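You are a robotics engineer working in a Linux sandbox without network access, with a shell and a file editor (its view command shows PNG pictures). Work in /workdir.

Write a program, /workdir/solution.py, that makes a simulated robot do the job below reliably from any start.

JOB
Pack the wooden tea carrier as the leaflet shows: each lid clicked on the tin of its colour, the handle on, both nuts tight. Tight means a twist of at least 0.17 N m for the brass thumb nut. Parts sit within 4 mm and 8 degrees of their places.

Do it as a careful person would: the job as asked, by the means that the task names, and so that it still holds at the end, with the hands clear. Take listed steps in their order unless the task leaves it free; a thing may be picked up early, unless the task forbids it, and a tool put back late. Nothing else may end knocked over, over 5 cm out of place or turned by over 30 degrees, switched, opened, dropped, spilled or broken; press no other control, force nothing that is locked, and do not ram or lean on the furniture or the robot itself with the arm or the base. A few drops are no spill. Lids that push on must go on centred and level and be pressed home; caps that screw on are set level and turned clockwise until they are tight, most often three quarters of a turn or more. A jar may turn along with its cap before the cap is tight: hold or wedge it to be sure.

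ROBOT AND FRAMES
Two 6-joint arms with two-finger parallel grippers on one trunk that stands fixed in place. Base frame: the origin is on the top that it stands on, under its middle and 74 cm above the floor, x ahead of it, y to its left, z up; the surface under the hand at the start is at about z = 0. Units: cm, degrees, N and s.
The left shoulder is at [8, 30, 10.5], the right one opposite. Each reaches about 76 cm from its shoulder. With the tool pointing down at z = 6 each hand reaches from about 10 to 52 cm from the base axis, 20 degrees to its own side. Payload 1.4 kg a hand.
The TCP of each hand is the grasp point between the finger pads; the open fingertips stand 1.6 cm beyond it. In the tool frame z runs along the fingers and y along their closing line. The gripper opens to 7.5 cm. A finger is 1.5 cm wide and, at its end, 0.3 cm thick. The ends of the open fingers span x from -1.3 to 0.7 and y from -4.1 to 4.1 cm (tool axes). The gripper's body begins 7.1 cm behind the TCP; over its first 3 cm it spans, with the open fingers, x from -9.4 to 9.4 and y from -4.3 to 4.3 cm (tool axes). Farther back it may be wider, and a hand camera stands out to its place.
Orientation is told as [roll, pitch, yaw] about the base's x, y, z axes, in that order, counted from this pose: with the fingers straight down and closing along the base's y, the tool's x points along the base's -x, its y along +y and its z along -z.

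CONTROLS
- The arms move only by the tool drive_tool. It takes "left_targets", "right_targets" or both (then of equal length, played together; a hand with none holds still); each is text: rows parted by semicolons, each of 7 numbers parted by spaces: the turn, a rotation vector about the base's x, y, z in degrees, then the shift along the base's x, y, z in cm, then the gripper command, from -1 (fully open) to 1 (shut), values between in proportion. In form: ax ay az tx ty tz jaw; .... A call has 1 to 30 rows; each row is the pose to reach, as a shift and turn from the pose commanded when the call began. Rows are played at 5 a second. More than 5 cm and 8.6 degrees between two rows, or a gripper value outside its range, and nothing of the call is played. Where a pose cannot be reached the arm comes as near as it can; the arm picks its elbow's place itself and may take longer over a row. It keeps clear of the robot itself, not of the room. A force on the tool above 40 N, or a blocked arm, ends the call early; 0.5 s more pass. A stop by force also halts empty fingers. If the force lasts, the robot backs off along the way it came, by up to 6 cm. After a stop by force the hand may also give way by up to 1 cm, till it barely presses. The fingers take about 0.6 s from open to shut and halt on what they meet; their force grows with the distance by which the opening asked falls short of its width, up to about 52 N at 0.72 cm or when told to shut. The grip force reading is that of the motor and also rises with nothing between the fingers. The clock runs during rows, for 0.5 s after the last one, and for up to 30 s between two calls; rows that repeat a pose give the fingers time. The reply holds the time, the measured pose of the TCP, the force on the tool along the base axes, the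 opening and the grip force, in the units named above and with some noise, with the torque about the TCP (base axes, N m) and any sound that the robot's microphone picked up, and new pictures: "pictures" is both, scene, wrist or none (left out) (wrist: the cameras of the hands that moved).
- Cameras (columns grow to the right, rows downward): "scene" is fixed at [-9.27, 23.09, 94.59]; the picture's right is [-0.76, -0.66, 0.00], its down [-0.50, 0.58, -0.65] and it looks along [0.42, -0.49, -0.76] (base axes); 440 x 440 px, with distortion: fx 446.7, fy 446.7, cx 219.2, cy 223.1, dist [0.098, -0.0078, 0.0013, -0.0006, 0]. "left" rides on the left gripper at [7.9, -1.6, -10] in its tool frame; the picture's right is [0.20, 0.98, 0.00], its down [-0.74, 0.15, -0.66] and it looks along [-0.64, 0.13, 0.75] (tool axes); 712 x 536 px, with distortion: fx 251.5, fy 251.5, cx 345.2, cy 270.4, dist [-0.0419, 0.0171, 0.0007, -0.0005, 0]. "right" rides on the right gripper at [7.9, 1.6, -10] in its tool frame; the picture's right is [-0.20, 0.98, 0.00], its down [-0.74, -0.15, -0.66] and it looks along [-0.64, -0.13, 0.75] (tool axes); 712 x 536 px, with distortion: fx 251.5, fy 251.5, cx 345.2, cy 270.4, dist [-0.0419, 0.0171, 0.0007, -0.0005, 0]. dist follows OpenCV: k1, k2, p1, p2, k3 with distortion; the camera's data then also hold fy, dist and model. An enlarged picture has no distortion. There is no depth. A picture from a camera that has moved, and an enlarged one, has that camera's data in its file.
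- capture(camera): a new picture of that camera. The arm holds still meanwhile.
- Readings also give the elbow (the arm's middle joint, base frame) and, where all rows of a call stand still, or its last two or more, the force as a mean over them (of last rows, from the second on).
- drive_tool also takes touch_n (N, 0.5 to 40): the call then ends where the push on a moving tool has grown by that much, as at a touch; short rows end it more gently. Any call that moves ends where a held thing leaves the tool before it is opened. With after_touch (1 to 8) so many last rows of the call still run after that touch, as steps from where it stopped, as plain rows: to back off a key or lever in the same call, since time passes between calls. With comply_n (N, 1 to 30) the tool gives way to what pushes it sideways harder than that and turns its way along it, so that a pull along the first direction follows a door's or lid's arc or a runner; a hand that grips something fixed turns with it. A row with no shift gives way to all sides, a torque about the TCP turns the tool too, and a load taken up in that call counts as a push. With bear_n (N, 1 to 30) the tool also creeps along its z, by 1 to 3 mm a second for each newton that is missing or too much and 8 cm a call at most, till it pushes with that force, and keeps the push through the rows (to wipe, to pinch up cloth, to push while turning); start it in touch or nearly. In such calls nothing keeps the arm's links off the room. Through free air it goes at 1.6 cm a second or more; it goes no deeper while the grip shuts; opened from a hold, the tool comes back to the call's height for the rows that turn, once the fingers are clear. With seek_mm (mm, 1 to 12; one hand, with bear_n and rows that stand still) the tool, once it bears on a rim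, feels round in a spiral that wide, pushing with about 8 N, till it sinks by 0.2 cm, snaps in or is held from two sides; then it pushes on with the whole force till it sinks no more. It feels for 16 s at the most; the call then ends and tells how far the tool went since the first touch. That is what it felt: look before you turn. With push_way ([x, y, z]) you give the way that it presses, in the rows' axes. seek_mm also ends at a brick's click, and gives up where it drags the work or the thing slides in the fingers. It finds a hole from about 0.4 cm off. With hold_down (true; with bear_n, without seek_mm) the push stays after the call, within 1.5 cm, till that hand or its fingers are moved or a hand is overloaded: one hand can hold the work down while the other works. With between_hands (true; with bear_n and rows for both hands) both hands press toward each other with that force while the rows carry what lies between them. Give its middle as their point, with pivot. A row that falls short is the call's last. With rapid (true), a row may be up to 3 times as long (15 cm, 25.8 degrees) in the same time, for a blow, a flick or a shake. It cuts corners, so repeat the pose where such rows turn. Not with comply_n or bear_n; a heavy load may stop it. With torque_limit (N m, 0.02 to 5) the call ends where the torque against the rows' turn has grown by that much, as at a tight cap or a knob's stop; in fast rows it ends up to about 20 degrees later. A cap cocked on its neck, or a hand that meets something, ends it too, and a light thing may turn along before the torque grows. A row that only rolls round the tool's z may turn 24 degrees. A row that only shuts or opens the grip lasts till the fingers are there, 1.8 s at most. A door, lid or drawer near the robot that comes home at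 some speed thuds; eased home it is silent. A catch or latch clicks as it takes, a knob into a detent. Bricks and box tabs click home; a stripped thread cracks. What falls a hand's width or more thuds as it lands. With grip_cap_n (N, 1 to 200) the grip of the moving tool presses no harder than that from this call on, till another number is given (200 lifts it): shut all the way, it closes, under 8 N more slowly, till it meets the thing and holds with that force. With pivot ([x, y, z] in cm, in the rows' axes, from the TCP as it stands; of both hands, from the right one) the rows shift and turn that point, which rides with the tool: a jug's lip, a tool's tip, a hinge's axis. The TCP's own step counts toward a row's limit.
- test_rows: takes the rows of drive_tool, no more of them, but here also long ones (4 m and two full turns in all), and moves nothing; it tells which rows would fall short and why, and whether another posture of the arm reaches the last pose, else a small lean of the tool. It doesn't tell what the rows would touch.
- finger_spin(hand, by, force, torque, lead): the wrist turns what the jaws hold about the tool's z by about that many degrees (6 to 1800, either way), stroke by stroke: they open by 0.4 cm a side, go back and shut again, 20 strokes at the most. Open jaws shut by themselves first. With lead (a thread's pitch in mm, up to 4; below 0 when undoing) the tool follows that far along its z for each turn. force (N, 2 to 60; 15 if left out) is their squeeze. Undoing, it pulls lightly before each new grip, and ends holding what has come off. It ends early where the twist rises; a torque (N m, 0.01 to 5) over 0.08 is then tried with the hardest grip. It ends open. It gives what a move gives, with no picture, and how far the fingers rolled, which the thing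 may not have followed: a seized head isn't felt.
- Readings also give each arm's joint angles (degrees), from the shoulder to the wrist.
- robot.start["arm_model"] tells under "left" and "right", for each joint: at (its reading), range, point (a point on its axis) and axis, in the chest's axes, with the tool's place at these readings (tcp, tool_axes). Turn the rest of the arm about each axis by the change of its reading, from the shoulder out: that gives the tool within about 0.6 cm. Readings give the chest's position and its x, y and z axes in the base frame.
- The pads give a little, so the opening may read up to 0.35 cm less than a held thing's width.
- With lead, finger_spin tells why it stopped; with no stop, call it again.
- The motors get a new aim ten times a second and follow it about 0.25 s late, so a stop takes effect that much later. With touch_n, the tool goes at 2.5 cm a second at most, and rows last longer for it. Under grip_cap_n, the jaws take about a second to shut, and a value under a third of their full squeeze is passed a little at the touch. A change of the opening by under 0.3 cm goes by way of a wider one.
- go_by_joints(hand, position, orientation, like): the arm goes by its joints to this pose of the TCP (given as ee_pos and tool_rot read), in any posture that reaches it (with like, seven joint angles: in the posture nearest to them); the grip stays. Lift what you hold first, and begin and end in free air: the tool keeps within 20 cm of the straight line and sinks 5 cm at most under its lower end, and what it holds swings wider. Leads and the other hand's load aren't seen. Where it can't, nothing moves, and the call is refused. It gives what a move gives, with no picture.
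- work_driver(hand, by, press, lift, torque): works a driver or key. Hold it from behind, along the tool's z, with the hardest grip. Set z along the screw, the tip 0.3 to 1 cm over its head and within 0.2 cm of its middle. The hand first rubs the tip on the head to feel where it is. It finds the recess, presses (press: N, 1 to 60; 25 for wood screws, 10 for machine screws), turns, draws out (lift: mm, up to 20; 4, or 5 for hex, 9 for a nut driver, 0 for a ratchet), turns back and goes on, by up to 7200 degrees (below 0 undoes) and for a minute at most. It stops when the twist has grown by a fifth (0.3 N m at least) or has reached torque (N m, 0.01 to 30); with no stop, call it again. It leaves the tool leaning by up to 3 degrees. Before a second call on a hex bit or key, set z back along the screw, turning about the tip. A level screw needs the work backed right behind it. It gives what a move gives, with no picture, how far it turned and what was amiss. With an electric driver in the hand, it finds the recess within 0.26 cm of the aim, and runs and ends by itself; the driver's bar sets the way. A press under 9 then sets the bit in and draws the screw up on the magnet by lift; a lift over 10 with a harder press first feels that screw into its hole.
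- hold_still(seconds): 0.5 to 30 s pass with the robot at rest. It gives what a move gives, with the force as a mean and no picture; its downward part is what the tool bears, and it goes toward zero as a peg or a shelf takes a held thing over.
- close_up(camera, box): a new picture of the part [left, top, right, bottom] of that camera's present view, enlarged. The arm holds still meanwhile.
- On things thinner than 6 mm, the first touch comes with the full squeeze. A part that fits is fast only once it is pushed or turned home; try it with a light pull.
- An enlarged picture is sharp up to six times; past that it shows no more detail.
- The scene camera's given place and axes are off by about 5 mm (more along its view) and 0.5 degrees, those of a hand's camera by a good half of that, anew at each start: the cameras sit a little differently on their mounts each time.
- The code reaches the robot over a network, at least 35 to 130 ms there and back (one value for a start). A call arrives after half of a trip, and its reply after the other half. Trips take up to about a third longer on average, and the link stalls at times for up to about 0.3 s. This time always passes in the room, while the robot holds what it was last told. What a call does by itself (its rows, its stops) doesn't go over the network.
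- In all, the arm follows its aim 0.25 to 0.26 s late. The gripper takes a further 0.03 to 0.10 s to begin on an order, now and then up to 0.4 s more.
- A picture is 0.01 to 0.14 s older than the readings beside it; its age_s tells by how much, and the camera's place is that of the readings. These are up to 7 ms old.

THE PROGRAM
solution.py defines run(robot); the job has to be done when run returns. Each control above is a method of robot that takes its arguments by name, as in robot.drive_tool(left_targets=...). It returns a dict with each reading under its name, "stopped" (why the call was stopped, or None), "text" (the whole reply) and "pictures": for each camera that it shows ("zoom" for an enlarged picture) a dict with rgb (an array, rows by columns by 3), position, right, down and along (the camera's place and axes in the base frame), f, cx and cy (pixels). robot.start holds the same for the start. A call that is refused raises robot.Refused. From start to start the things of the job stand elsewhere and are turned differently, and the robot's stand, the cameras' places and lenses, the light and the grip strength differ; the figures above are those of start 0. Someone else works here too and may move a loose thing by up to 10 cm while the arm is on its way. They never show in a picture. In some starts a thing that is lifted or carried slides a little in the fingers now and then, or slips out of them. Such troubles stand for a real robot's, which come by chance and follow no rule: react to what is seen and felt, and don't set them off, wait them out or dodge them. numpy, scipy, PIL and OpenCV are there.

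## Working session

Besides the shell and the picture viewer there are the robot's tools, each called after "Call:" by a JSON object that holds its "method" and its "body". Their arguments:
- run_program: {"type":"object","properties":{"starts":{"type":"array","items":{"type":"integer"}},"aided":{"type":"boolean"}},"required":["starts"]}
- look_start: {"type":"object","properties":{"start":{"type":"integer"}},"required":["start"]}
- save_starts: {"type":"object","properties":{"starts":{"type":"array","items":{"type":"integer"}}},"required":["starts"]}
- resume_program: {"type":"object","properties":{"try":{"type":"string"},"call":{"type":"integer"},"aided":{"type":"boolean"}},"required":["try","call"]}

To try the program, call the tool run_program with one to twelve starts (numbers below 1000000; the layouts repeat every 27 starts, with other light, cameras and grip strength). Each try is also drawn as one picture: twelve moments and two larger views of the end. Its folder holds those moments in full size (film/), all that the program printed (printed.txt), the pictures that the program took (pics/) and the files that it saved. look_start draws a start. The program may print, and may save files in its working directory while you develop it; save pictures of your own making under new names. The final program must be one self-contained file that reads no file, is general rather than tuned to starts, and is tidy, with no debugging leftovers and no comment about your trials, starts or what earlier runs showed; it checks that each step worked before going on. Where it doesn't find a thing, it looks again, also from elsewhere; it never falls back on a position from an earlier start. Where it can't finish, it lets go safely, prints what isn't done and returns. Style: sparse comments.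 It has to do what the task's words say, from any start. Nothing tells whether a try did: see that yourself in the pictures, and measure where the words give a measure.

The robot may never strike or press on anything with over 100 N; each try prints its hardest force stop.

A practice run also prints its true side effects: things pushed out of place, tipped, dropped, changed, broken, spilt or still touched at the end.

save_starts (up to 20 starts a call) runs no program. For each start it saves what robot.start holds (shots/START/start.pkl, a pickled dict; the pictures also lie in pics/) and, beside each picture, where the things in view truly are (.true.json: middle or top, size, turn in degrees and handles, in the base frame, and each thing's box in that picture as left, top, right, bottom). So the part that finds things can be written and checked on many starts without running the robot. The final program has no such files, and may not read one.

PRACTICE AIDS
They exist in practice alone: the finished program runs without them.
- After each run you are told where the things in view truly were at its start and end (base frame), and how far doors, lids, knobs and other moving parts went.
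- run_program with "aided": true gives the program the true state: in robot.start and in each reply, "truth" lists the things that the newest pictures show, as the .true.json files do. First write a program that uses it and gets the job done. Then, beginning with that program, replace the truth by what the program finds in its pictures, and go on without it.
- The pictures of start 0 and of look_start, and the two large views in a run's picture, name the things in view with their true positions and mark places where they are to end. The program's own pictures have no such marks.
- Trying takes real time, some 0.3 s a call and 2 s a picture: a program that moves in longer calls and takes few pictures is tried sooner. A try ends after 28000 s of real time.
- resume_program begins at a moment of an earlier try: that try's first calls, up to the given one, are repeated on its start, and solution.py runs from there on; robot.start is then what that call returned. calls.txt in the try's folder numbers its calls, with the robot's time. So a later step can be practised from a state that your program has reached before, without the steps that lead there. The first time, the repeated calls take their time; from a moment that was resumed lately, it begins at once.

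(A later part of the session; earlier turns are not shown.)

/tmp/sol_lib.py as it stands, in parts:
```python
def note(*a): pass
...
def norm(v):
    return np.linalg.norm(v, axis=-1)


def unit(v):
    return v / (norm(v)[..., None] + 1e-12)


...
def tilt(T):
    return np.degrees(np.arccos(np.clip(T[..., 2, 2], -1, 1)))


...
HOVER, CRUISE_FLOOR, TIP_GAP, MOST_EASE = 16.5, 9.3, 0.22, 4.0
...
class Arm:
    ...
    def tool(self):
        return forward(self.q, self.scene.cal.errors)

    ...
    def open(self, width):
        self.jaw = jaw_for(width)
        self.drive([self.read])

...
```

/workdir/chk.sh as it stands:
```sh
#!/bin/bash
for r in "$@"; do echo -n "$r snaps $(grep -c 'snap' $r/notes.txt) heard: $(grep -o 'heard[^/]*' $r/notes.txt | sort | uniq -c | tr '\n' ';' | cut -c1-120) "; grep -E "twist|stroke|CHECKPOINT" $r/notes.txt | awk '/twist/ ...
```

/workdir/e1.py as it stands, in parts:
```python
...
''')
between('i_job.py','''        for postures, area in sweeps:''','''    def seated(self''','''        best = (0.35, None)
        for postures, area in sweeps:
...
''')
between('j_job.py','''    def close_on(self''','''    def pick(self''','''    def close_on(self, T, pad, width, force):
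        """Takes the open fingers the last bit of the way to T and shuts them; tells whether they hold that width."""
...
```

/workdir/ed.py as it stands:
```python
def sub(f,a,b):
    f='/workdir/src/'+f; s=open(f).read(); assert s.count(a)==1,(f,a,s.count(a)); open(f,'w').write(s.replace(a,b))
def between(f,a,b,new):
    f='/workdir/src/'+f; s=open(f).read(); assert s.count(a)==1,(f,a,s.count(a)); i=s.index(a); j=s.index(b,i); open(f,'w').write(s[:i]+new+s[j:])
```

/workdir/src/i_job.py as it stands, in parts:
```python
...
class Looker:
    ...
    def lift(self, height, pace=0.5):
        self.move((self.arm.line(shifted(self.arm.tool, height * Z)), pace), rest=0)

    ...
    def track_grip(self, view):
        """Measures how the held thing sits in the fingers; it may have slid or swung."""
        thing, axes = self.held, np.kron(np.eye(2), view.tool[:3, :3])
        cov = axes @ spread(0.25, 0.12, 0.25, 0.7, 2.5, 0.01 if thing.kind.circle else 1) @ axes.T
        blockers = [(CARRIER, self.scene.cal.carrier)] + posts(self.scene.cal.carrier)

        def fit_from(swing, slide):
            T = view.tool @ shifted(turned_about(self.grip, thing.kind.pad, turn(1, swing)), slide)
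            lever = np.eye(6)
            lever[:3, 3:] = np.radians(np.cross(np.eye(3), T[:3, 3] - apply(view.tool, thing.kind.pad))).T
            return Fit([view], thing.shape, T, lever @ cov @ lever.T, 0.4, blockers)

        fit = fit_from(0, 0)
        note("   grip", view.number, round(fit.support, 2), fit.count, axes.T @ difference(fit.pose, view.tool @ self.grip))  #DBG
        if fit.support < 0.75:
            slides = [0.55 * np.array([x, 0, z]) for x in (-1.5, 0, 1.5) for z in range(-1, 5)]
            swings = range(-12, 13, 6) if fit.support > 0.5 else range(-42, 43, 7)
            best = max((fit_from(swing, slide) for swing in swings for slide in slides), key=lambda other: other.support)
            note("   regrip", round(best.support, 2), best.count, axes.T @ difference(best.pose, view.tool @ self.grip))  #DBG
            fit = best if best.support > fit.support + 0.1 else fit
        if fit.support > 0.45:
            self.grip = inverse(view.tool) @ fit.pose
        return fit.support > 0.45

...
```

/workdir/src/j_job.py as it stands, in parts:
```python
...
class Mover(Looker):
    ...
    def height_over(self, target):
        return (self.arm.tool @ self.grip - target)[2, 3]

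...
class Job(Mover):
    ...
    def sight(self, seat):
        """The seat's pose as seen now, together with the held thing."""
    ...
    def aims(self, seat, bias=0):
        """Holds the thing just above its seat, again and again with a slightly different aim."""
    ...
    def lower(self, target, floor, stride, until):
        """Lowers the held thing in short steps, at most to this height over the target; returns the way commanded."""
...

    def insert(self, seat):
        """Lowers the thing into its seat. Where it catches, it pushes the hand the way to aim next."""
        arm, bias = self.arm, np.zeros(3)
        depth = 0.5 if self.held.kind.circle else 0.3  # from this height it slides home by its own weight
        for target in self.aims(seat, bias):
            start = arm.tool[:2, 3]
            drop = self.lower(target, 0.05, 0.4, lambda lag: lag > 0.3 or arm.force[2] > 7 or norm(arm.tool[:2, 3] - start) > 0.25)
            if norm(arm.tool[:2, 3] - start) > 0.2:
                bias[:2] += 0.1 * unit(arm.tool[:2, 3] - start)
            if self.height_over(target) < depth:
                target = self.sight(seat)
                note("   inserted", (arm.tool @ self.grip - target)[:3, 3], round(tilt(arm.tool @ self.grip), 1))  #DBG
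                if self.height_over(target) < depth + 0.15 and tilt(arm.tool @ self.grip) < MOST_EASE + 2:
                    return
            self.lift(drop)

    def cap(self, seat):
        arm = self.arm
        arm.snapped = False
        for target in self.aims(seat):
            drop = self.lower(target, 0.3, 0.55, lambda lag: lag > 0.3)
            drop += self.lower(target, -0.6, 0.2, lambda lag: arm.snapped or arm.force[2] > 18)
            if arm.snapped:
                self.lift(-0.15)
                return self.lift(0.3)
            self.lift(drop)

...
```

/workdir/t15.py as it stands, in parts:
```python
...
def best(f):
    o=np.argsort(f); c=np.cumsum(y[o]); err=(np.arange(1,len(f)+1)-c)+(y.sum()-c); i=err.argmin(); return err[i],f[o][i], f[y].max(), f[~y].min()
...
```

```bash
cd /workdir && ./chk.sh runs/030*; n=$(grep -n "MISHAP" runs/030_start12/notes.txt | head -1 | cut -d: -f1); s=$(grep -n "^fetch red tin" runs/030_start12/notes.txt | head -1 | cut -d: -f1); sed -n "$s,$((n+60))p" runs/030_start12/notes.txt | grep -vE "settle|end #|near|cross gap" | cut -c1-150 | awk 'NR<45 || NR>95'
```

```text
runs/030_start100 snaps 4 heard:       4 heard: snap; nut 5.9 turns 0.38 Nm; nut 5.91 turns 0.4 Nm; 
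runs/030_start12 snaps 4 heard:       4 heard: snap; nut 5.9 turns 0.41 Nm; nut 5.9 turns 0.42 Nm; 
runs/030_start33 snaps 4 heard:       4 heard: snap; nut 5.91 turns 0.44 Nm; nut 5.9 turns 0.39 Nm; 
runs/030_start58 snaps 4 heard:       4 heard: snap; nut 5.91 turns 0.38 Nm; nut 5.89 turns 0.38 Nm; 
runs/030_start66 snaps 4 heard:       4 heard: snap; nut 5.92 turns 0.4 Nm; nut 5.9 turns 0.4 Nm; 
runs/030_start96 snaps 4 heard:       4 heard: snap; nut 5.93 turns 0.38 Nm; nut 5.89 turns 0.4 Nm; 
fetch red tin picks [0.   0.   0.01 0.05 0.17 0.17 0.18 0.2  0.69 0.39 0.85] puts [4.05 4.16  inf  inf  inf  inf  inf  inf  inf 7.16 7.6 ] 0 0.0
pick red tin [ 20.41 -41.8 ] cost 0.0 q [-41.  -7. 128.  59.  92.   8.] [-41.  -8. 103.  86.  92.   9.]
   locate #72 red tin 0.58 [-0.05 -0.04  0.    0.    0.    0.  ] vote 0.0
   locate #73 red tin 0.75 [0.05 0.02 0.   0.   0.   0.  ] vote 0.0
   shut 4.58 35.5 [-0.02  0.02  0.04  0.03 -0.08  0.06]
put red tin cost 4.35 q [  0. -28. 141.  67.  91.  44.] [  0. -36. 119.  87.  91.  44.]
   grip #74 0.88 86 [ 0.05 -0.06  0.   -0.02  0.11 -0.  ]
   carrier #74 0.95 154 [ 0.06  0.09  0.02  0.06 -0.05  0.1 ] [0.04 0.03 0.05 0.17 0.19 0.18]
put red tin cost 3.84 q [  0. -28. 141.  67.  91.  44.] [  0. -36. 118.  87.  91.  44.]
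   grip #75 0.88 88 [ 0.01 -0.   -0.   -0.23  0.41 -0.  ]
   carrier #75 0.89 112 [ 0.02  0.04 -0.02 -0.02 -0.07 -0.03] [0.04 0.04 0.05 0.14 0.13 0.2 ]
   lower 1.58 [-0.06  0.03  1.67] [1.6 0.2 0.2]
   lower 1.18 [-0.08  0.03  1.31] [ 0.8 -0.7  0.6]
   lower 0.78 [-0.09  0.03  0.9 ] [-0.4 -0.4 -0.1]
   lower 0.38 [-0.11 -0.    0.7 ] [-0.4 -1.8 11.3]
   grip #76 0.85 84 [-0.02 -0.    0.05  0.07 -0.02  0.  ]
   carrier #76 0.9 92 [ 0.01  0.01 -0.02 -0.01  0.02 -0.  ] [0.05 0.05 0.05 0.15 0.17 0.21]
   lower 1.65 [-0.15 -0.    1.62] [1.7 0.1 0.8]
   lower 1.25 [-0.16  0.07  1.2 ] [ 2.1 -1.3  0.8]
   lower 0.85 [-0.15  0.03  0.86] [1.2 0.9 0.3]
   lower 0.45 [-0.07  0.02  0.63] [-0.7  1.1 10.4]
   grip #77 0.84 83 [-0.03 -0.    0.02  0.02 -0.11  0.  ]
   carrier #77 0.93 99 [-0.03  0.04  0.    0.01  0.01  0.09] [0.05 0.05 0.05 0.14 0.17 0.21]
   lower 1.63 [-0.05  0.04  1.71] [-1.7 -0.5 -1.1]
   lower 1.23 [0.05 0.03 1.28] [0.4 0.6 0.2]
   lower 0.83 [0.02 0.03 0.87] [-1.1  0.4 -0.4]
   lower 0.43 [0.02 0.07 0.61] [-0.9 -1.2 11.2]
   grip #78 0.84 83 [ 0.02  0.   -0.01 -0.01  0.11  0.  ]
   carrier #78 0.91 95 [-0.02 -0.01  0.01  0.   -0.   -0.03] [0.05 0.05 0.05 0.14 0.17 0.22]
   lower 1.55 [0.   0.03 1.59] [0.  0.1 0.6]
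   lower 1.15 [0.06 0.05 1.22] [ 0.  -0.9  2. ]
   lower 0.75 [0.04 0.06 0.8 ] [ 0.1 -0.6  2.2]
   lower 0.35 [0.05 0.08 0.61] [ 0.1 -1.  12. ]
   grip #79 0.73 76 [ 0.05  0.02 -0.01 -0.18  0.47  0.  ]
   regrip 0.73 76 [ 0.05  0.02 -0.01 -0.18  0.47  0.  ]
   carrier #79 0.9 93 [-0.01  0.03  0.   -0.   -0.01  0.1 ] [0.05 0.04 0.05 0.14 0.16 0.21]
   lower 1.6 [-0.07  0.    1.65] [0.5 0.1 0.7]
   lower 1.2 [ 0.05 -0.01  1.33] [ 1.1 -0.5  0.4]
   lower 0.8 [-0.11 -0.01  0.92] [ 1.1  0.6 -0.3]
   lower 0.4 [-0.03 -0.01  0.68] [-1.1 -0.9  8.7]
   grip #80 0.87 88 [-0.03 -0.01 -0.    0.04 -0.35 -0.  ]
   carrier #80 0.9 93 [-0.01 -0.02 -0.   -0.02  0.   -0.02] [0.05 0.04 0.05 0.14 0.16 0.22]
   lower 1.62 [-0.09 -0.06  1.63] [ 0.1 -0.4 -0.5]
   lower 1.22 [-0.11 -0.05  1.19] [ 1.2  0.6 -0.3]
   grip #89 0.88 86 [ 0.02  0.01 -0.03 -0.36 -0.23 -0.  ]
   >> call 416 drive_tool t 654.8 [25.8, -45.54, 5.07] [-1.3, 1.3, -0.2] | stopped in row 7 (right hand): TOUCH
   >> call 417 drive_tool t 655.8 [25.78, -45.54, 5.07] [-0.5, 1.3, 0.0] | stopped in row 2 (right hand): TOUCH
CHECKPOINT 8 call 421 done 7
fetch green tin picks [0.62 0.43 0.14 0.07 0.06 0.04 0.02 0.03 0.02 0.88 0.95] puts [ 2.15  3.71  2.34  6.1   7.86 10.26   inf   inf   inf  1.66  2.83
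pick green tin [ 33.65 -61.23] cost 0.14 q [-48.  32.  79.  59.  84. -43.] [-47.  35.  48.  87.  84. -42.]
   locate #90 green tin 0.82 [0.02 0.1  0.   0.   0.   0.  ] vote 0.0
   locate #91 green tin 0.91 [-0.07 -0.02  0.    0.    0.    0.  ] vote 0.45
   shut 4.58 35.7 [ 0.01  0.08 -0.06  0.11 -0.3  -0.07]
put green tin cost 1.48 q [-11. -35. 143.  64.  82. -49.] [-11. -32. 116.  87.  82. -49.]
   grip #92 0.96 98 [-0.04  0.01 -0.09  0.    0.02 -0.  ]
   carrier #92 0.85 375 [ 0.03  0.05  0.01  0.03 -0.06  0.13] [0.02 0.02 0.04 0.15 0.18 0.11]
put green tin cost 1.95 q [-11. -35. 143.  63.  82. -49.] [-11. -32. 116.  87.  82. -49.]
   grip #93 0.98 100 [ 0.02  0.01 -0.03 -0.07 -0.07  0.  ]
   carrier #93 0.74 285 [ 0.06  0.   -0.02  0.02 -0.04  0.  ] [0.03 0.02 0.02 0.11 0.17 0.1 ]
   lower 1.53 [ 0.01 -0.02  1.53] [0.7 0.4 0.9]
   lower 1.13 [-0.02 -0.    1.1 ] [ 0.9 -0.6 -0.2]
   lower 0.73 [-0.02  0.03  0.66] [-0.1 -0.9  0.3]
   lower 0.33 [-0.02  0.07  0.36] [ 1.4 -0.8  0.7]
   lower 0.05 [-0.04  0.03  0.11] [0.8 0.  0.7]
   grip #94 0.92 58 [ 0.09  0.03 -0.07 -0.09  0.54 -0.  ]
   carrier #94 0.74 261 [ 0.    0.03 -0.02 -0.06  0.    0.08] [0.02 0.02 0.02 0.11 0.14 0.1 ]
   inserted [-0.13 -0.04  0.13] 0.7
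   carrier #95 0.88 549 [-0.03  0.02 -0.02  0.01 -0.01  0.17] [0.03 0.02 0.04 0.12 0.15 0.11]
   seated #95 0.61 97 [ 0.04 -0.03  0.05 -0.85  0.48  0.  ]
CHECKPOINT 9 call 458 done 8
fetch red tin picks [0.   0.   0.   0.   0.01 0.01 0.02 0.1  0.13 0.39 0.83] puts [5.87 6.26  inf  inf  inf  inf  inf  inf  inf 6.24 7.6 ] 0 0.0
pick red tin [ 26.02 -45.05] cost 0.0 q [-37.   8. 114.  59.  92.  -3.] [-36.   6.  89.  85.  92.  -3.]
   locate #96 red tin 0.68 [-0.04 -0.11  0.    0.    0.    0.  ] vote 0.0
   locate #97 red tin 0.77 [0.03 0.06 0.   0.   0.   0.  ] vote 0.0
```

```bash
cd /workdir && f=runs/030_start96/notes.txt; n=$(grep -n "MISHAP" $f | head -1 | cut -d: -f1); s=$(grep -n "^fetch red tin" $f | head -1 | cut -d: -f1); sed -n "$s,$((n+25))p" $f | grep -vE "settle|end #|near|cross gap|righting" | cut -c1-150; f=runs/030_start12/notes.txt; echo; s=$(grep -n "^fetch red tin" $f | tail -1 | cut -d: -f1); sed -n "$s,$((s+60))p" $f | grep -E "put|lower|inserted|seated" | head -14 | cut -c1-150
```

```text
fetch red tin picks [0.17 0.   0.   0.   0.   0.   0.   0.   0.   0.61 0.87] puts [3.37 3.83 2.7  5.42 4.9  6.14 9.73  inf  inf 4.28 5.12] 12 0.17
pick red tin [ 12.71 -65.19] cost 0.0 q [-79.  18.  98.  47.  90.  -2.] [-78.  18.  71.  74.  90.  -2.]
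   locate #58 red tin 0.67 [ 0.    0.02  0.    0.    0.   -0.  ] vote 0.0
   locate #59 red tin 0.79 [-0.01  0.02  0.    0.    0.   -0.  ] vote 0.29
   shut 4.59 35.6 [ 0.01  0.04 -0.09 -0.1  -0.16 -0.1 ]
put red tin cost 1.99 q [-42. -24. 137.  50.  93.  13.] [-42. -23. 111.  76.  93.  13.]
   grip #60 0.88 87 [ 0.11 -0.16 -0.08  0.27 -0.42  0.  ]
   carrier #60 0.94 162 [ 0.07 -0.    0.   -0.03 -0.06  0.1 ] [0.03 0.03 0.05 0.16 0.15 0.16]
put red tin cost 1.84 q [-42. -23. 137.  50.  93.  13.] [-42. -22. 111.  76.  93.  13.]
   grip #61 0.8 79 [ 0.01 -0.02 -0.02  0.07 -0.09 -0.  ]
   carrier #61 0.87 135 [ 0.07  0.03 -0.01 -0.   -0.11  0.06] [0.03 0.04 0.03 0.15 0.12 0.2 ]
   lower 1.58 [-0.12  0.02  1.62] [-0.2  1.4 -0.2]
   lower 1.18 [-0.06  0.01  1.29] [0.  0.5 0.3]
   lower 0.78 [-0.11  0.02  0.87] [ 0.  -0.2 -0.2]
   lower 0.38 [-0.07 -0.05  0.46] [-0.4  0.7  0. ]
   lower 0.05 [-0.09 -0.04  0.13] [0.9 0.8 0.7]
   grip #62 0.66 45 [ 0.09  0.03 -0.06 -0.47  1.07 -0.  ]
   regrip 0.79 51 [ 0.01  0.14 -0.27  0.16 -7.31 -0.01]
   carrier #62 0.91 72 [-0.03 -0.06  0.01  0.02 -0.01 -0.19] [0.07 0.07 0.05 0.15 0.16 0.31]
   inserted [0.08 0.14 0.37] 7.5
   grip #63 0.8 84 [-0.1  -0.13  0.08  1.17 -0.49 -0.  ]
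   carrier #63 0.92 100 [ 0.05 -0.03  0.03 -0.03 -0.09 -0.03] [0.05 0.04 0.04 0.17 0.13 0.27]
   lower 1.61 [0.06 0.11 1.58] [-0.4 -1.5  0.3]
   lower 1.21 [0.03 0.07 1.15] [-0.2  0.7  0.1]
   lower 0.81 [0.03 0.06 0.87] [0.2 0.6 2.1]
   lower 0.41 [0.05 0.08 0.75] [-2.3  0.  16.2]
   grip #64 0.79 83 [-0.02 -0.02 -0.01  0.39 -0.14 -0.  ]
   carrier #64 0.88 99 [ 0.01 -0.04  0.01  0.02 -0.06 -0.09] [0.04 0.05 0.05 0.15 0.14 0.21]
MISHAP the red tin has swung in the fingers
set down 0 [0. 0. 0.] 200 0.0
put red tin cost 0.0 q [-86.  11. 109.  52.  89.   1.] [-85.   9.  83.  80.  89.   1.]
   grip #65 0.95 99 [-0.01  0.    0.02 -0.01  0.03  0.  ]
   carrier #65 1.0 55 [-0.1  -0.09 -0.06 -0.13  0.06  0.17] [0.06 0.01 0.11 0.27 0.22 0.11]
put red tin cost 0.0 q [-86.  11. 109.  52.  89.   1.] [-85.   9.  83.  80.  89.   1.]
   grip #66 0.84 87 [ 0.01  0.02 -0.   -0.1   0.05  0.  ]
   >> call 261 drive_tool t 476.1 [8.58, -60.2, 5.65] [-1.1, 1.3, 0.3] | stopped in row 5 (right hand): TOUCH
   >> call 262 drive_tool t 477.3 [8.58, -60.2, 5.66] [-0.8, -0.2, 2.4] | stopped in row 3 (right hand): TOUCH
   >> call 263 drive_tool t 478.6 [8.63, -60.18, 5.65] [-0.2, -3.3, 2.8] | stopped in row 3 (right hand): TOUCH
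   >> call 264 drive_tool t 480.1 [8.57, -60.13, 5.63] [0.2, 3.0, 1.3] | stopped in row 4 (right hand): TOUCH
   >> call 265 drive_tool t 481.7 [8.61, -60.13, 5.63] [0.1, 1.3, 3.0] | stopped in row 5 (right hand): TOUCH
CHECKPOINT 8 call 268 done 7
fetch red tin picks [0.   0.   0.   0.   0.   0.01 0.01 0.07 0.24 0.28 0.72] puts [3.37 3.83 2.7  5.31 4.9  6.22 9.84  inf  inf 4.28 5.12] 12 0.0
pick red tin [  8.49 -57.74] cost 0.0 q [-84.   1. 118.  44.  91.   2.] [-84.  -0.  93.  71.  91.   2.]
   locate #67 red tin 0.71 [ 0.   -0.32  0.    0.    0.    0.  ] vote 0.0
   locate #67 red tin 0.71 [ 0.01 -0.33  0.    0.    0.   -0.  ] vote 0.0
   locate #68 red tin 0.8 [-0.04  0.02  0.    0.    0.   -0.  ] vote 0.46

fetch red tin picks [0.   0.   0.   0.   0.01 0.01 0.02 0.1  0.13 0.39 0.83] puts [5.87 6.26  inf  inf  inf  inf  inf  inf  inf 6.24 7.6 ] 0 0.0
put red tin cost 6.46 q [ 34. -30. 142.  68.  90. -65.] [ 33. -40. 120.  87.  90. -65.]
put red tin cost 6.65 q [ 34. -30. 142.  69.  90. -65.] [ 33. -40. 120.  87.  89. -66.]
   lower 1.53 [0.05 0.06 1.51] [ 0.5 -1.3  1.2]
   lower 1.13 [0.03 0.09 1.17] [ 0.4 -0.6  0.7]
   lower 0.73 [0.06 0.09 0.77] [ 0.7 -0.3 -0.3]
   lower 0.33 [0.05 0.11 0.37] [ 0.4 -0.9  0.1]
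   lower 0.05 [0.04 0.1  0.07] [-0.2 -0.6  1. ]
   inserted [ 0.07 -0.01  0.13] 1.4
   seated #101 0.77 152 [-0.03  0.04 -0.4  -0.38  1.33  0.  ]
   seated #102 0.54 81 [-0.01 -0.01  0.09 -0.18  0.43 -0.  ]
fetch blue tin picks [0.19 0.15 0.18 0.26 0.29 0.31 0.36 0.69 2.   0.5  0.94] puts [1.98 1.3  2.06 4.55 6.02 8.3   inf  inf  inf 4.1  6.16] 6 0.19
put blue tin cost 0.95 q [ 19. -13. 131.  61.  84. -79.] [ 19. -13. 106.  87.  84. -80.]
```

```bash
cd /workdir && f=runs/030_start66/notes.txt; n=$(grep -n "MISHAP" $f | head -1 | cut -d: -f1); sed -n "$((n-12)),$((n+75))p" $f | grep -vE "settle|end #|near|cross gap|righting|peak" | cut -c1-170
```

```text
   locate #67 glass 0.83 [-0.04  0.08  0.    0.    0.   -0.  ] vote 0
   shut 4.44 20.0 [ 0.04 -0.01 -0.01  0.24  0.14  0.02]
put glass cost 0.17 q [ 53.  13. 100.  66.  90. -17.] [ 53.  13.  80.  86.  90. -17.]
   >> call 252 drive_tool t 495.2 [49.05, -13.86, 16.55] [5.9, 2.5, 3.8] | stopped in row 10 (right hand): the held thing left the tool; the commanded pose is now the mea
MISHAP the glass slipped out
CHECKPOINT 7 call 254 done 6
   joint 0.88 0.91 [ 47.4  -14.58   0.18] 0 vote 0
   cand glass [ 47.47 -14.51   0.  ] 0 0 0.95 yellow
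   joint 0.88 0.9 [ 47.4  -14.59   0.18] 0 vote 0
   cand glass [ 47.48 -14.52   0.  ] 0 0 0.95 yellow
fetch glass picks [0.81 0.61 0.24 0.   0.   0.   0.   0.   0.   0.78 0.76] puts [0.16 0.68 1.21 1.76 2.35 4.16 7.11  inf 9.4  1.26 2.32] 0 0.24
pick glass [ 47.47 -14.51] cost 0.81 q [ 26.  43.  58.  79.  90. -81.] [ 26.  35.  50.  85.  90. -81.]
   locate #71 glass 0.74 [-0.07 -0.03  0.    0.    0.    0.  ] vote 0
   locate #72 glass 0.83 [-0.04  0.05  0.    0.    0.   -0.  ] vote 0
   shut 4.48 20.4 [-0.03  0.05 -0.13  0.11 -0.22  0.01]
put glass cost 0.16 q [ 54.  13. 100.  66.  90. -24.] [ 54.  13.  80.  87.  90. -24.]
   grip #73 0.87 116 [-0.11 -0.16 -0.04  0.18  0.27 -0.  ]
   carrier #73 0.82 166 [-0.04  0.04  0.04  0.23  0.03  0.07] [0.04 0.03 0.05 0.14 0.11 0.22]
put glass cost 0.19 q [ 53.  13. 101.  66.  90. -17.] [ 53.  13.  80.  86.  90. -17.]
   grip #74 0.92 115 [ 0.01  0.   -0.    0.03  0.03  0.  ]
   carrier #74 0.82 150 [ 0.03  0.01  0.04  0.05 -0.05 -0.12] [0.04 0.02 0.04 0.1  0.08 0.24]
```

```bash
cd /workdir && python3 - <<'EOF'
import re,glob
for f in sorted(glob.glob('runs/02[3-9]_*/notes.txt')+glob.glob('runs/03*/notes.txt')):
    name=None; prev=None; L=open(f).read().split('\n')
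    for i,l in enumerate(L):
        if l.startswith('put '): name=l.split(' cost')[0][4:]
        if l.startswith('   regrip'):
            g=L[i-1].split(); r=l.split()
            if float(r[1])>float(g[2])+0.1:
                nxt=next((x for x in L[i+1:i+40] if x.startswith(('   grip','MISHAP','CHECK'))),'')
                print(f[5:17],name,g[1],g[2],g[3],'->',' '.join(r[1:]),'| next',' '.join(nxt.split()[:11])[:70])
EOF
```

```text
023_start55/ infuser #19 0.7 62 -> 0.81 68 [ 0.02 0. -0.1 0.21 -2.41 -0.01] | next grip #20 0.84 45 [-0.09 0.02 0.05 -0.25 -0.57 -0. ]
023_start60/ handle #115 0.75 38 -> 0.93 39 [-0.1 -0.05 0.19 0.01 -4.76 -1.05] | next CHECKPOINT 16 call 468 done 16
023_start66/ glass #62 0.73 98 -> 0.9 122 [ 0.16 -0.18 -0. 0.56 0.06 0. ] | next grip #63 0.91 123 [ 0.01 -0.01 -0.03 0.11 -0.05 0.
023_start66/ red tin #83 0.45 42 -> 0.83 107 [ -2.98 -0.02 -0.51 -0.09 -36.26 0.03] | next MISHAP the arm was stopped (stopped in row 2 (right hand):
026_start2/n green tin #55 0.63 70 -> 0.74 77 [-0.07 0.01 0.17 0.13 -3.06 -0.01] | next grip #56 0.71 75 [-0.03 -0. 0.04 0.12 -0.3 -0. ]
027_start91/ glass #48 0.22 29 -> 0.42 46 [ 2.63 0.1 -1.51 -0.32 27.84 -0.08] | next grip #49 0.26 33 [-0. 0. -0.14 -0.25 1.08 -0. ]
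027_start91/ glass #49 0.26 33 -> 0.44 39 [ -5.12 0.06 0.44 -0.04 -42.35 0.02] | next MISHAP the glass isn't seen in the fingers
027_start91/ glass #50 0.24 29 -> 0.39 57 [ 1.77 0.27 0.22 -0.72 15.39 -0.09] | next grip #51 0.34 42 [ 0.47 0.12 -0.08 -0.34 5.17 -0.
027_start91/ glass #51 0.34 42 -> 0.56 53 [ 3.15 0.05 -2.99 -0.21 33.4 -0.07] | next MISHAP the glass slipped out
027_start91/ glass #61 0.71 96 -> 0.82 106 [-0.17 0.01 0.11 -0.27 -2.06 0.02] | next grip #62 0.9 122 [ 0.4 -0.02 -0.24 0.25 1.82 -0.
027_start94/ infuser #22 0.62 56 -> 0.85 76 [-0.18 -0.04 -0.35 0.19 -2.73 -0.01] | next grip #23 0.83 76 [-0. -0. 0. 0.01 0.32 0. ]
028_start96/ glass #32 0.63 65 -> 0.74 75 [-0.7 -0.17 -0.29 0.98 -6.15 -0.05] | next grip #33 0.8 109 [-0.27 -0.23 0.1 1.68 -1.32 -0. ]
028_start96/ glass #34 0.58 60 -> 0.81 65 [ -2.53 -0.16 0.85 -0.01 -13.06 0. ] | next grip #35 0.78 70 [-0.13 -0.03 0.15 0.13 -0.15 -0. ]
028_start96/ glass #36 0.67 85 -> 0.78 42 [-1.11 0.02 -0.06 0.14 -7.9 -0.01] | next grip #37 0.75 38 [-0.25 -0.07 0.12 0.08 -0.6 -0. ]
028_start98/ glass #62 0.53 71 -> 0.87 121 [ 0.74 -0.13 0.29 0.74 5.5 0.04] | next grip #63 0.9 122 [-0.01 -0.01 0.01 -0.03 -0. 0. ]
029_start102 blue tin #83 0.74 47 -> 0.91 54 [ 0.1 0.02 -0.04 -0.17 0.87 -0. ] | next CHECKPOINT 10 call 356 done 10
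030_start100 glass #66 0.5 68 -> 0.94 128 [ 0.35 0.21 0.5 -1.16 0.93 -0. ] | next grip #67 0.91 125 [ 0.02 0.01 -0.03 -0.37 -0.21 -0.
030_start12/ glass #44 0.71 100 -> 0.9 125 [ 0.23 0.1 0.02 0.3 0.31 -0. ] | next grip #45 0.89 122 [ 0.01 0. -0.02 0.03 -0.04 0.
030_start96/ glass #56 0.68 43 -> 0.8 48 [-0.57 0.04 0.06 -0.13 -5.09 0.01] | next CHECKPOINT 7 call 212 done 7
030_start96/ red tin #62 0.66 45 -> 0.79 51 [ 0.01 0.14 -0.27 0.16 -7.31 -0.01] | next grip #63 0.8 84 [-0.1 -0.13 0.08 1.17 -0.49 -0. ]
030_start96/ red tin #71 0.7 48 -> 0.84 53 [-0.11 -0.05 0.07 0.63 -0.83 -0.03] | next CHECKPOINT 9 call 299 done 8
```

```bash
cd /workdir && python3 - <<'EOF'
from ed import *
sub('i_job.py','''            fit = best if best.support > fit.support + 0.1 else fit
''','''            if best.support > fit.support + 0.1 and (fit.support < 0.6 or best.count > fit.count + 12):
                fit = best
''')
between('j_job.py','''    def insert(self''','''    def cap(self''','''    def insert(self, seat):
        """Lowers the thing into its seat. Where it catches, it pushes the hand the way to aim next."""
        arm, bias = self.arm, np.zeros(3)
        depth = 0.75 if self.held.kind.circle else 0.3  # from this height it slides home by its own weight
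        for target in self.aims(seat, bias):
            start = arm.tool[:2, 3]
            drop = self.lower(target, 0.05, 0.4, lambda lag: lag > 0.3 or arm.force[2] > 7 or norm(arm.tool[:2, 3] - start) > 0.25)
            pushed = arm.tool[:2, 3] - start
            if norm(pushed) > 0.2 and self.height_over(target) > 0.4:
                bias[:2] += 0.1 * unit(pushed)
            elif self.height_over(target) < depth:
                target = self.sight(seat)
                note("   inserted", (arm.tool @ self.grip - target)[:3, 3], round(tilt(arm.tool @ self.grip), 1))  #DBG
                if self.height_over(target) < depth + 0.1 and tilt(arm.tool @ self.grip) < MOST_EASE + 2:
                    return
            self.lift(drop)

''')
EOF
python3 build.py
```

```text
(no output)
```

Call:
{"method": "run_program", "body": {"starts": [111,114,120,121,127,133]}}

```text
start 111: the program ran to its end; ended at 1885 s after 856 calls; force stops 0; side effects: none; picture: runs/031_start111/film.png
truly, at the start (base frame, cm): wooden tea carrier middle [27.1, -30.5, 6.5], turned -90.0 degrees; tea glass middle [40.4, -23.9, 3.8], turned -28.0 degrees; tea glass middle [35.9, -4.0, 3.8], turned 79.0 degrees; tea glass middle [39.4, -33.7, 3.8], turned 16.0 degrees; tea glass middle [54.9, -18.3, 3.8], turned 76.0 degrees; tea glass middle [49.2, -35.7, 3.8], turned -39.0 degrees; tea glass middle [51.1, -10.5, 3.8], turned 53.0 degrees; red tin middle [54.9, -58.4, 2.9], turned -145.0 degrees; blue tin middle [17.4, -55.1, 2.9], turned -117.0 degrees; green tin middle [29.6, -58.0, 2.9], turned 44.0 degrees; yellow tin middle [28.4, -67.1, 2.9], turned 59.0 degrees; tea infuser middle [50.8, -46.1, 3.9], turned 94.0 degrees; wooden handle bar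 middle [33.9, -10.9, 0.7], turned -4.0 degrees; red lid middle [38.3, -56.4, 0.6], turned -122.0 degrees; blue lid middle [51.0, -67.9, 0.6], turned 115.0 degrees; green lid middle [58.8, -47.4, 0.6], turned -165.0 degrees
truly, at the end (base frame, cm): wooden tea carrier middle [27.4, -30.4, 6.5], turned -91.0 degrees; tea glass middle [23.5, -24.3, 4.6], turned 9.0 degrees; tea glass middle [23.6, -18.1, 4.6], turned 109.0 degrees; tea glass middle [23.4, -30.4, 4.6], turned 30.0 degrees; tea glass middle [31.7, -18.1, 4.6], turned 113.0 degrees; tea glass middle [31.6, -30.5, 4.6], turned -152.0 degrees; tea glass middle [31.6, -24.3, 4.6], turned -31.0 degrees; red tin middle [23.3, -36.6, 3.7], turned 71.0 degrees; blue tin middle [31.4, -36.8, 3.7], turned 32.0 degrees; green tin middle [23.2, -42.6, 3.7], turned 11.0 degrees; yellow tin middle [31.4, -43.0, 3.7], turned 10.0 degrees; tea infuser middle [27.5, -27.2, 4.7], turned 64.0 degrees; wooden handle bar middle [27.5, -30.4, 11.4], turned 89.0 degrees; red lid middle [23.3, -36.6, 6.4], turned -100.0 degrees; blue lid middle [31.4, -36.8, 6.4], turned -128.0 degrees; green lid middle [23.2, -42.6, 6.4], turned 82.0 degrees
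the red tin slipped out
the red tin isn't where it was
the red tin slipped out
the green tin slipped out
the green tin slipped out
the carrier is packed
calls 857 shots 195 cpu 460

start 114: the program ran to its end; ended at 1568 s after 757 calls; force stops 0; side effects: none; picture: runs/031_start114/film.png
truly, at the start (base frame, cm): wooden tea carrier middle [24.9, -28.9, 6.5], turned -74.0 degrees; tea glass middle [49.4, -13.4, 3.8], turned 125.0 degrees; tea glass middle [64.1, -13.0, 3.8], turned 56.0 degrees; tea glass middle [45.5, -34.7, 3.8], turned 67.0 degrees; tea glass middle [55.4, -34.4, 3.8], turned 61.0 degrees; tea glass middle [52.8, -24.9, 3.8], turned -154.0 degrees; tea glass middle [32.7, -51.7, 3.8], turned 2.0 degrees; red tin middle [47.0, -62.8, 2.9], turned -63.0 degrees; blue tin middle [14.7, -52.9, 2.9], turned -10.0 degrees; green tin middle [32.8, -63.6, 2.9], turned -82.0 degrees; yellow tin middle [24.9, -53.6, 2.9], turned -56.0 degrees; tea infuser middle [39.7, -62.3, 3.9], turned 161.0 degrees; wooden handle bar middle [43.3, -4.9, 0.7], turned 2.0 degrees; red lid middle [54.7, -46.0, 0.6], turned 24.0 degrees; blue lid middle [42.3, -53.9, 0.6], turned -66.0 degrees; green lid middle [54.9, -63.4, 0.6], turned -95.0 degrees
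truly, at the end (base frame, cm): wooden tea carrier middle [25.2, -29.1, 6.5], turned -75.0 degrees; tea glass middle [17.9, -18.1, 4.6], turned -129.0 degrees; tea glass middle [25.8, -16.1, 4.6], turned 139.0 degrees; tea glass middle [21.2, -30.3, 4.6], turned 30.0 degrees; tea glass middle [29.3, -28.1, 4.6], turned 8.0 degrees; tea glass middle [27.6, -22.1, 4.6], turned -155.0 degrees; tea glass middle [19.5, -24.1, 4.6], turned 99.0 degrees; red tin middle [22.8, -36.2, 3.7], turned -63.0 degrees; blue tin middle [30.6, -34.0, 3.7], turned 170.0 degrees; green tin middle [24.3, -42.1, 3.7], turned 157.0 degrees; yellow tin middle [32.3, -40.0, 3.7], turned -41.0 degrees; tea infuser middle [24.3, -26.0, 4.7], turned 72.0 degrees; wooden handle bar middle [25.2, -29.1, 11.4], turned -75.0 degrees; red lid middle [22.8, -36.2, 6.4], turned -6.0 degrees; blue lid middle [30.6, -34.0, 6.4], turned 92.0 degrees; green lid middle [24.3, -42.1, 6.4], turned -133.0 degrees
the green tin isn't where it was
the carrier is packed
calls 758 shots 154 cpu 302

start 120: the program ran to its end; ended at 1842 s after 943 calls; force stops 0; side effects: none; picture: runs/031_start120/film.png
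truly, at the start (base frame, cm): wooden tea carrier middle [19.3, -20.7, 6.5], turned -90.0 degrees; tea glass middle [39.7, -4.8, 3.8], turned 37.0 degrees; tea glass middle [32.7, -30.1, 3.8], turned -169.0 degrees; tea glass middle [35.3, -42.4, 3.8], turned -139.0 degrees; tea glass middle [31.2, -22.2, 3.8], turned -78.0 degrees; tea glass middle [48.9, -14.2, 3.8], turned 39.0 degrees; tea glass middle [45.4, -25.6, 3.8], turned -150.0 degrees; red tin middle [20.4, -42.1, 2.9], turned 23.0 degrees; blue tin middle [5.5, -45.7, 2.9], turned 61.0 degrees; green tin middle [33.5, -61.4, 2.9], turned 78.0 degrees; yellow tin middle [15.5, -52.6, 2.9], turned -6.0 degrees; tea infuser middle [46.8, -33.5, 3.9], turned 24.0 degrees; wooden handle bar middle [17.1, -0.5, 0.7], turned -1.0 degrees; red lid middle [48.8, -40.7, 0.6], turned -121.0 degrees; blue lid middle [48.8, -51.7, 0.6], turned -128.0 degrees; green lid middle [40.2, -13.7, 0.6], turned 24.0 degrees
truly, at the end (base frame, cm): wooden tea carrier middle [22.0, -20.4, 6.5], turned -83.0 degrees; tea glass middle [25.2, -13.7, 4.6], turned -166.0 degrees; tea glass middle [18.0, -20.8, 4.6], turned -146.0 degrees; tea glass middle [25.9, -20.1, 4.6], turned -132.0 degrees; tea glass middle [17.2, -14.7, 4.6], turned -78.0 degrees; tea glass middle [24.5, -7.6, 4.6], turned -6.0 degrees; tea glass middle [16.4, -8.6, 4.6], turned -111.0 degrees; red tin middle [18.6, -27.0, 3.7], turned 173.0 degrees; blue tin middle [26.8, -26.0, 3.7], turned -83.0 degrees; green tin middle [19.5, -33.2, 3.7], turned 23.0 degrees; yellow tin middle [27.6, -32.2, 3.7], turned 23.0 degrees; tea infuser middle [21.5, -17.3, 4.7], turned 67.0 degrees; wooden handle bar middle [22.1, -20.5, 11.4], turned 97.0 degrees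; red lid middle [18.6, -27.0, 6.4], turned -46.0 degrees; blue lid middle [26.8, -26.0, 6.4], turned 67.0 degrees; green lid middle [19.5, -33.2, 6.4], turned -75.0 degrees
the glass isn't where it was
the green tin slipped out
the blue tin slipped out
the yellow tin slipped out
the carrier is packed
calls 944 shots 179 cpu 429

start 121: the program ran to its end; ended at 1571 s after 762 calls; force stops 0; side effects: none; picture: runs/031_start121/film.png
truly, at the start (base frame, cm): wooden tea carrier middle [25.1, -30.5, 6.5], turned -77.0 degrees; tea glass middle [58.5, -17.7, 3.8], turned -140.0 degrees; tea glass middle [41.1, -16.6, 3.8], turned 91.0 degrees; tea glass middle [43.1, -58.2, 3.8], turned 86.0 degrees; tea glass middle [30.6, -4.5, 3.8], turned -12.0 degrees; tea glass middle [53.2, -33.6, 3.8], turned -30.0 degrees; tea glass middle [49.3, -10.3, 3.8], turned 36.0 degrees; red tin middle [58.6, -44.0, 2.9], turned -96.0 degrees; blue tin middle [23.8, -56.4, 2.9], turned 73.0 degrees; green tin middle [32.9, -55.2, 2.9], turned -90.0 degrees; yellow tin middle [14.5, -53.1, 2.9], turned 41.0 degrees; tea infuser middle [56.0, -52.7, 3.9], turned 33.0 degrees; wooden handle bar middle [31.8, -10.4, 0.7], turned -2.0 degrees; red lid middle [49.1, -46.2, 0.6], turned -114.0 degrees; blue lid middle [31.3, -65.8, 0.6], turned 145.0 degrees; green lid middle [50.7, -69.3, 0.6], turned -29.0 degrees
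truly, at the end (base frame, cm): wooden tea carrier middle [25.4, -30.6, 6.5], turned -79.0 degrees; tea glass middle [26.9, -17.7, 4.6], turned -92.0 degrees; tea glass middle [21.3, -31.4, 4.6], turned -41.0 degrees; tea glass middle [18.9, -19.3, 4.6], turned 134.0 degrees; tea glass middle [20.3, -25.4, 4.6], turned 10.0 degrees; tea glass middle [28.1, -23.8, 4.6], turned 108.0 degrees; tea glass middle [29.4, -29.9, 4.6], turned 78.0 degrees; red tin middle [22.6, -37.5, 3.7], turned -130.0 degrees; blue tin middle [30.7, -35.9, 3.7], turned -125.0 degrees; green tin middle [24.0, -43.5, 3.7], turned -123.0 degrees; yellow tin middle [31.9, -42.0, 3.7], turned 56.0 degrees; tea infuser middle [24.7, -27.5, 4.7], turned 59.0 degrees; wooden handle bar middle [25.4, -30.6, 11.4], turned -79.0 degrees; red lid middle [22.6, -37.5, 6.4], turned -134.0 degrees; blue lid middle [30.7, -35.9, 6.4], turned -92.0 degrees; green lid middle [24.0, -43.5, 6.4], turned -71.0 degrees
the carrier is packed
calls 763 shots 162 cpu 281

start 127: the program ran to its end; ended at 1640 s after 809 calls; force stops 0; side effects: none; picture: runs/031_start127/film.png
truly, at the start (base frame, cm): wooden tea carrier middle [28.2, -30.3, 6.5], turned -88.0 degrees; tea glass middle [46.2, -36.6, 3.8], turned -106.0 degrees; tea glass middle [42.8, -54.1, 3.8], turned -5.0 degrees; tea glass middle [15.3, -42.7, 3.8], turned -2.0 degrees; tea glass middle [57.4, -8.9, 3.8], turned -3.0 degrees; tea glass middle [57.4, -26.3, 3.8], turned -108.0 degrees; tea glass middle [52.2, -46.3, 3.8], turned -60.0 degrees; red tin middle [36.8, -71.9, 2.9], turned 63.0 degrees; blue tin middle [31.8, -52.3, 2.9], turned 177.0 degrees; green tin middle [28.2, -70.9, 2.9], turned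 132.0 degrees; yellow tin middle [17.8, -61.3, 2.9], turned 148.0 degrees; tea infuser middle [54.9, -56.1, 3.9], turned -37.0 degrees; wooden handle bar middle [28.5, -8.9, 0.7], turned -6.0 degrees; red lid middle [41.3, -63.6, 0.6], turned 178.0 degrees; blue lid middle [45.4, -23.5, 0.6], turned -110.0 degrees; green lid middle [27.8, -62.1, 0.6], turned -163.0 degrees
truly, at the end (base frame, cm): wooden tea carrier middle [28.3, -30.5, 6.5], turned -88.0 degrees; tea glass middle [24.0, -24.3, 4.6], turned -78.0 degrees; tea glass middle [23.7, -18.1, 4.6], turned 19.0 degrees; tea glass middle [24.3, -30.6, 4.6], turned 75.0 degrees; tea glass middle [32.1, -24.2, 4.6], turned -121.0 degrees; tea glass middle [31.8, -17.8, 4.6], turned -61.0 degrees; tea glass middle [32.4, -30.4, 4.6], turned -58.0 degrees; red tin middle [24.4, -36.8, 3.7], turned -122.0 degrees; blue tin middle [32.6, -36.6, 3.7], turned -53.0 degrees; green tin middle [24.6, -43.1, 3.7], turned -9.0 degrees; yellow tin middle [32.7, -42.7, 3.7], turned 172.0 degrees; tea infuser middle [28.1, -27.4, 4.7], turned 17.0 degrees; wooden handle bar middle [28.2, -30.6, 11.4], turned 92.0 degrees; red lid middle [24.4, -36.8, 6.4], turned 172.0 degrees; blue lid middle [32.6, -36.6, 6.4], turned -11.0 degrees; green lid middle [24.6, -43.1, 6.4], turned 154.0 degrees
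the glass isn't where it was
the glass isn't where it was
the carrier is packed
calls 810 shots 170 cpu 328

start 133: the program ran to its end; ended at 2553 s after 1033 calls; force stops 0; side effects: none; picture: runs/031_start133/film.png
truly, at the start (base frame, cm): wooden tea carrier middle [22.7, -34.0, 6.5], turned -93.0 degrees; tea glass middle [35.8, -21.5, 3.8], turned -91.0 degrees; tea glass middle [38.6, -9.0, 3.8], turned 76.0 degrees; tea glass middle [45.5, -24.1, 3.8], turned 14.0 degrees; tea glass middle [49.2, -11.5, 3.8], turned 29.0 degrees; tea glass middle [41.4, -37.8, 3.8], turned -50.0 degrees; tea glass middle [52.5, -32.4, 3.8], turned 38.0 degrees; red tin middle [45.3, -62.3, 2.9], turned 86.0 degrees; blue tin middle [5.3, -46.3, 2.9], turned 24.0 degrees; green tin middle [30.7, -60.4, 2.9], turned 47.0 degrees; yellow tin middle [15.3, -57.9, 2.9], turned -50.0 degrees; tea infuser middle [34.0, -32.3, 3.9], turned -164.0 degrees; wooden handle bar middle [28.5, -15.0, 0.7], turned 0.0 degrees; red lid middle [31.5, -71.0, 0.6], turned -167.0 degrees; blue lid middle [46.6, -51.3, 0.6], turned 0.0 degrees; green lid middle [48.1, -74.4, 0.6], turned -110.0 degrees
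truly, at the end (base frame, cm): wooden tea carrier middle [22.9, -33.9, 6.5], turned -93.0 degrees; tea glass middle [19.3, -27.5, 4.6], turned -27.0 degrees; tea glass middle [19.6, -21.3, 4.6], turned 133.0 degrees; tea glass middle [27.4, -28.0, 4.6], turned -34.0 degrees; tea glass middle [27.8, -21.8, 4.6], turned 66.0 degrees; tea glass middle [18.8, -33.7, 4.6], turned -129.0 degrees; tea glass middle [27.0, -34.2, 4.6], turned -10.0 degrees; red tin middle [18.4, -39.9, 3.7], turned 43.0 degrees; blue tin middle [26.6, -40.3, 3.7], turned -128.0 degrees; green tin middle [18.1, -46.0, 3.7], turned -2.0 degrees; yellow tin middle [26.3, -46.5, 3.7], turned -39.0 degrees; tea infuser middle [23.0, -30.8, 4.7], turned 125.0 degrees; wooden handle bar middle [22.9, -33.8, 11.5], turned -93.0 degrees; red lid middle [18.4, -39.9, 6.4], turned -171.0 degrees; blue lid middle [26.6, -40.3, 6.4], turned 42.0 degrees; green lid middle [18.1, -46.0, 6.4], turned -151.0 degrees
the glass isn't where it was
the red tin slipped out
the nut slipped out
the nut can't be reached
the nut isn't where it was
the nut isn't where it was
the nut can't be reached
the nut can't be reached
the nut isn't where it was
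too many tries have failed
not done: nut
calls 1034 shots 297 cpu 1308
```

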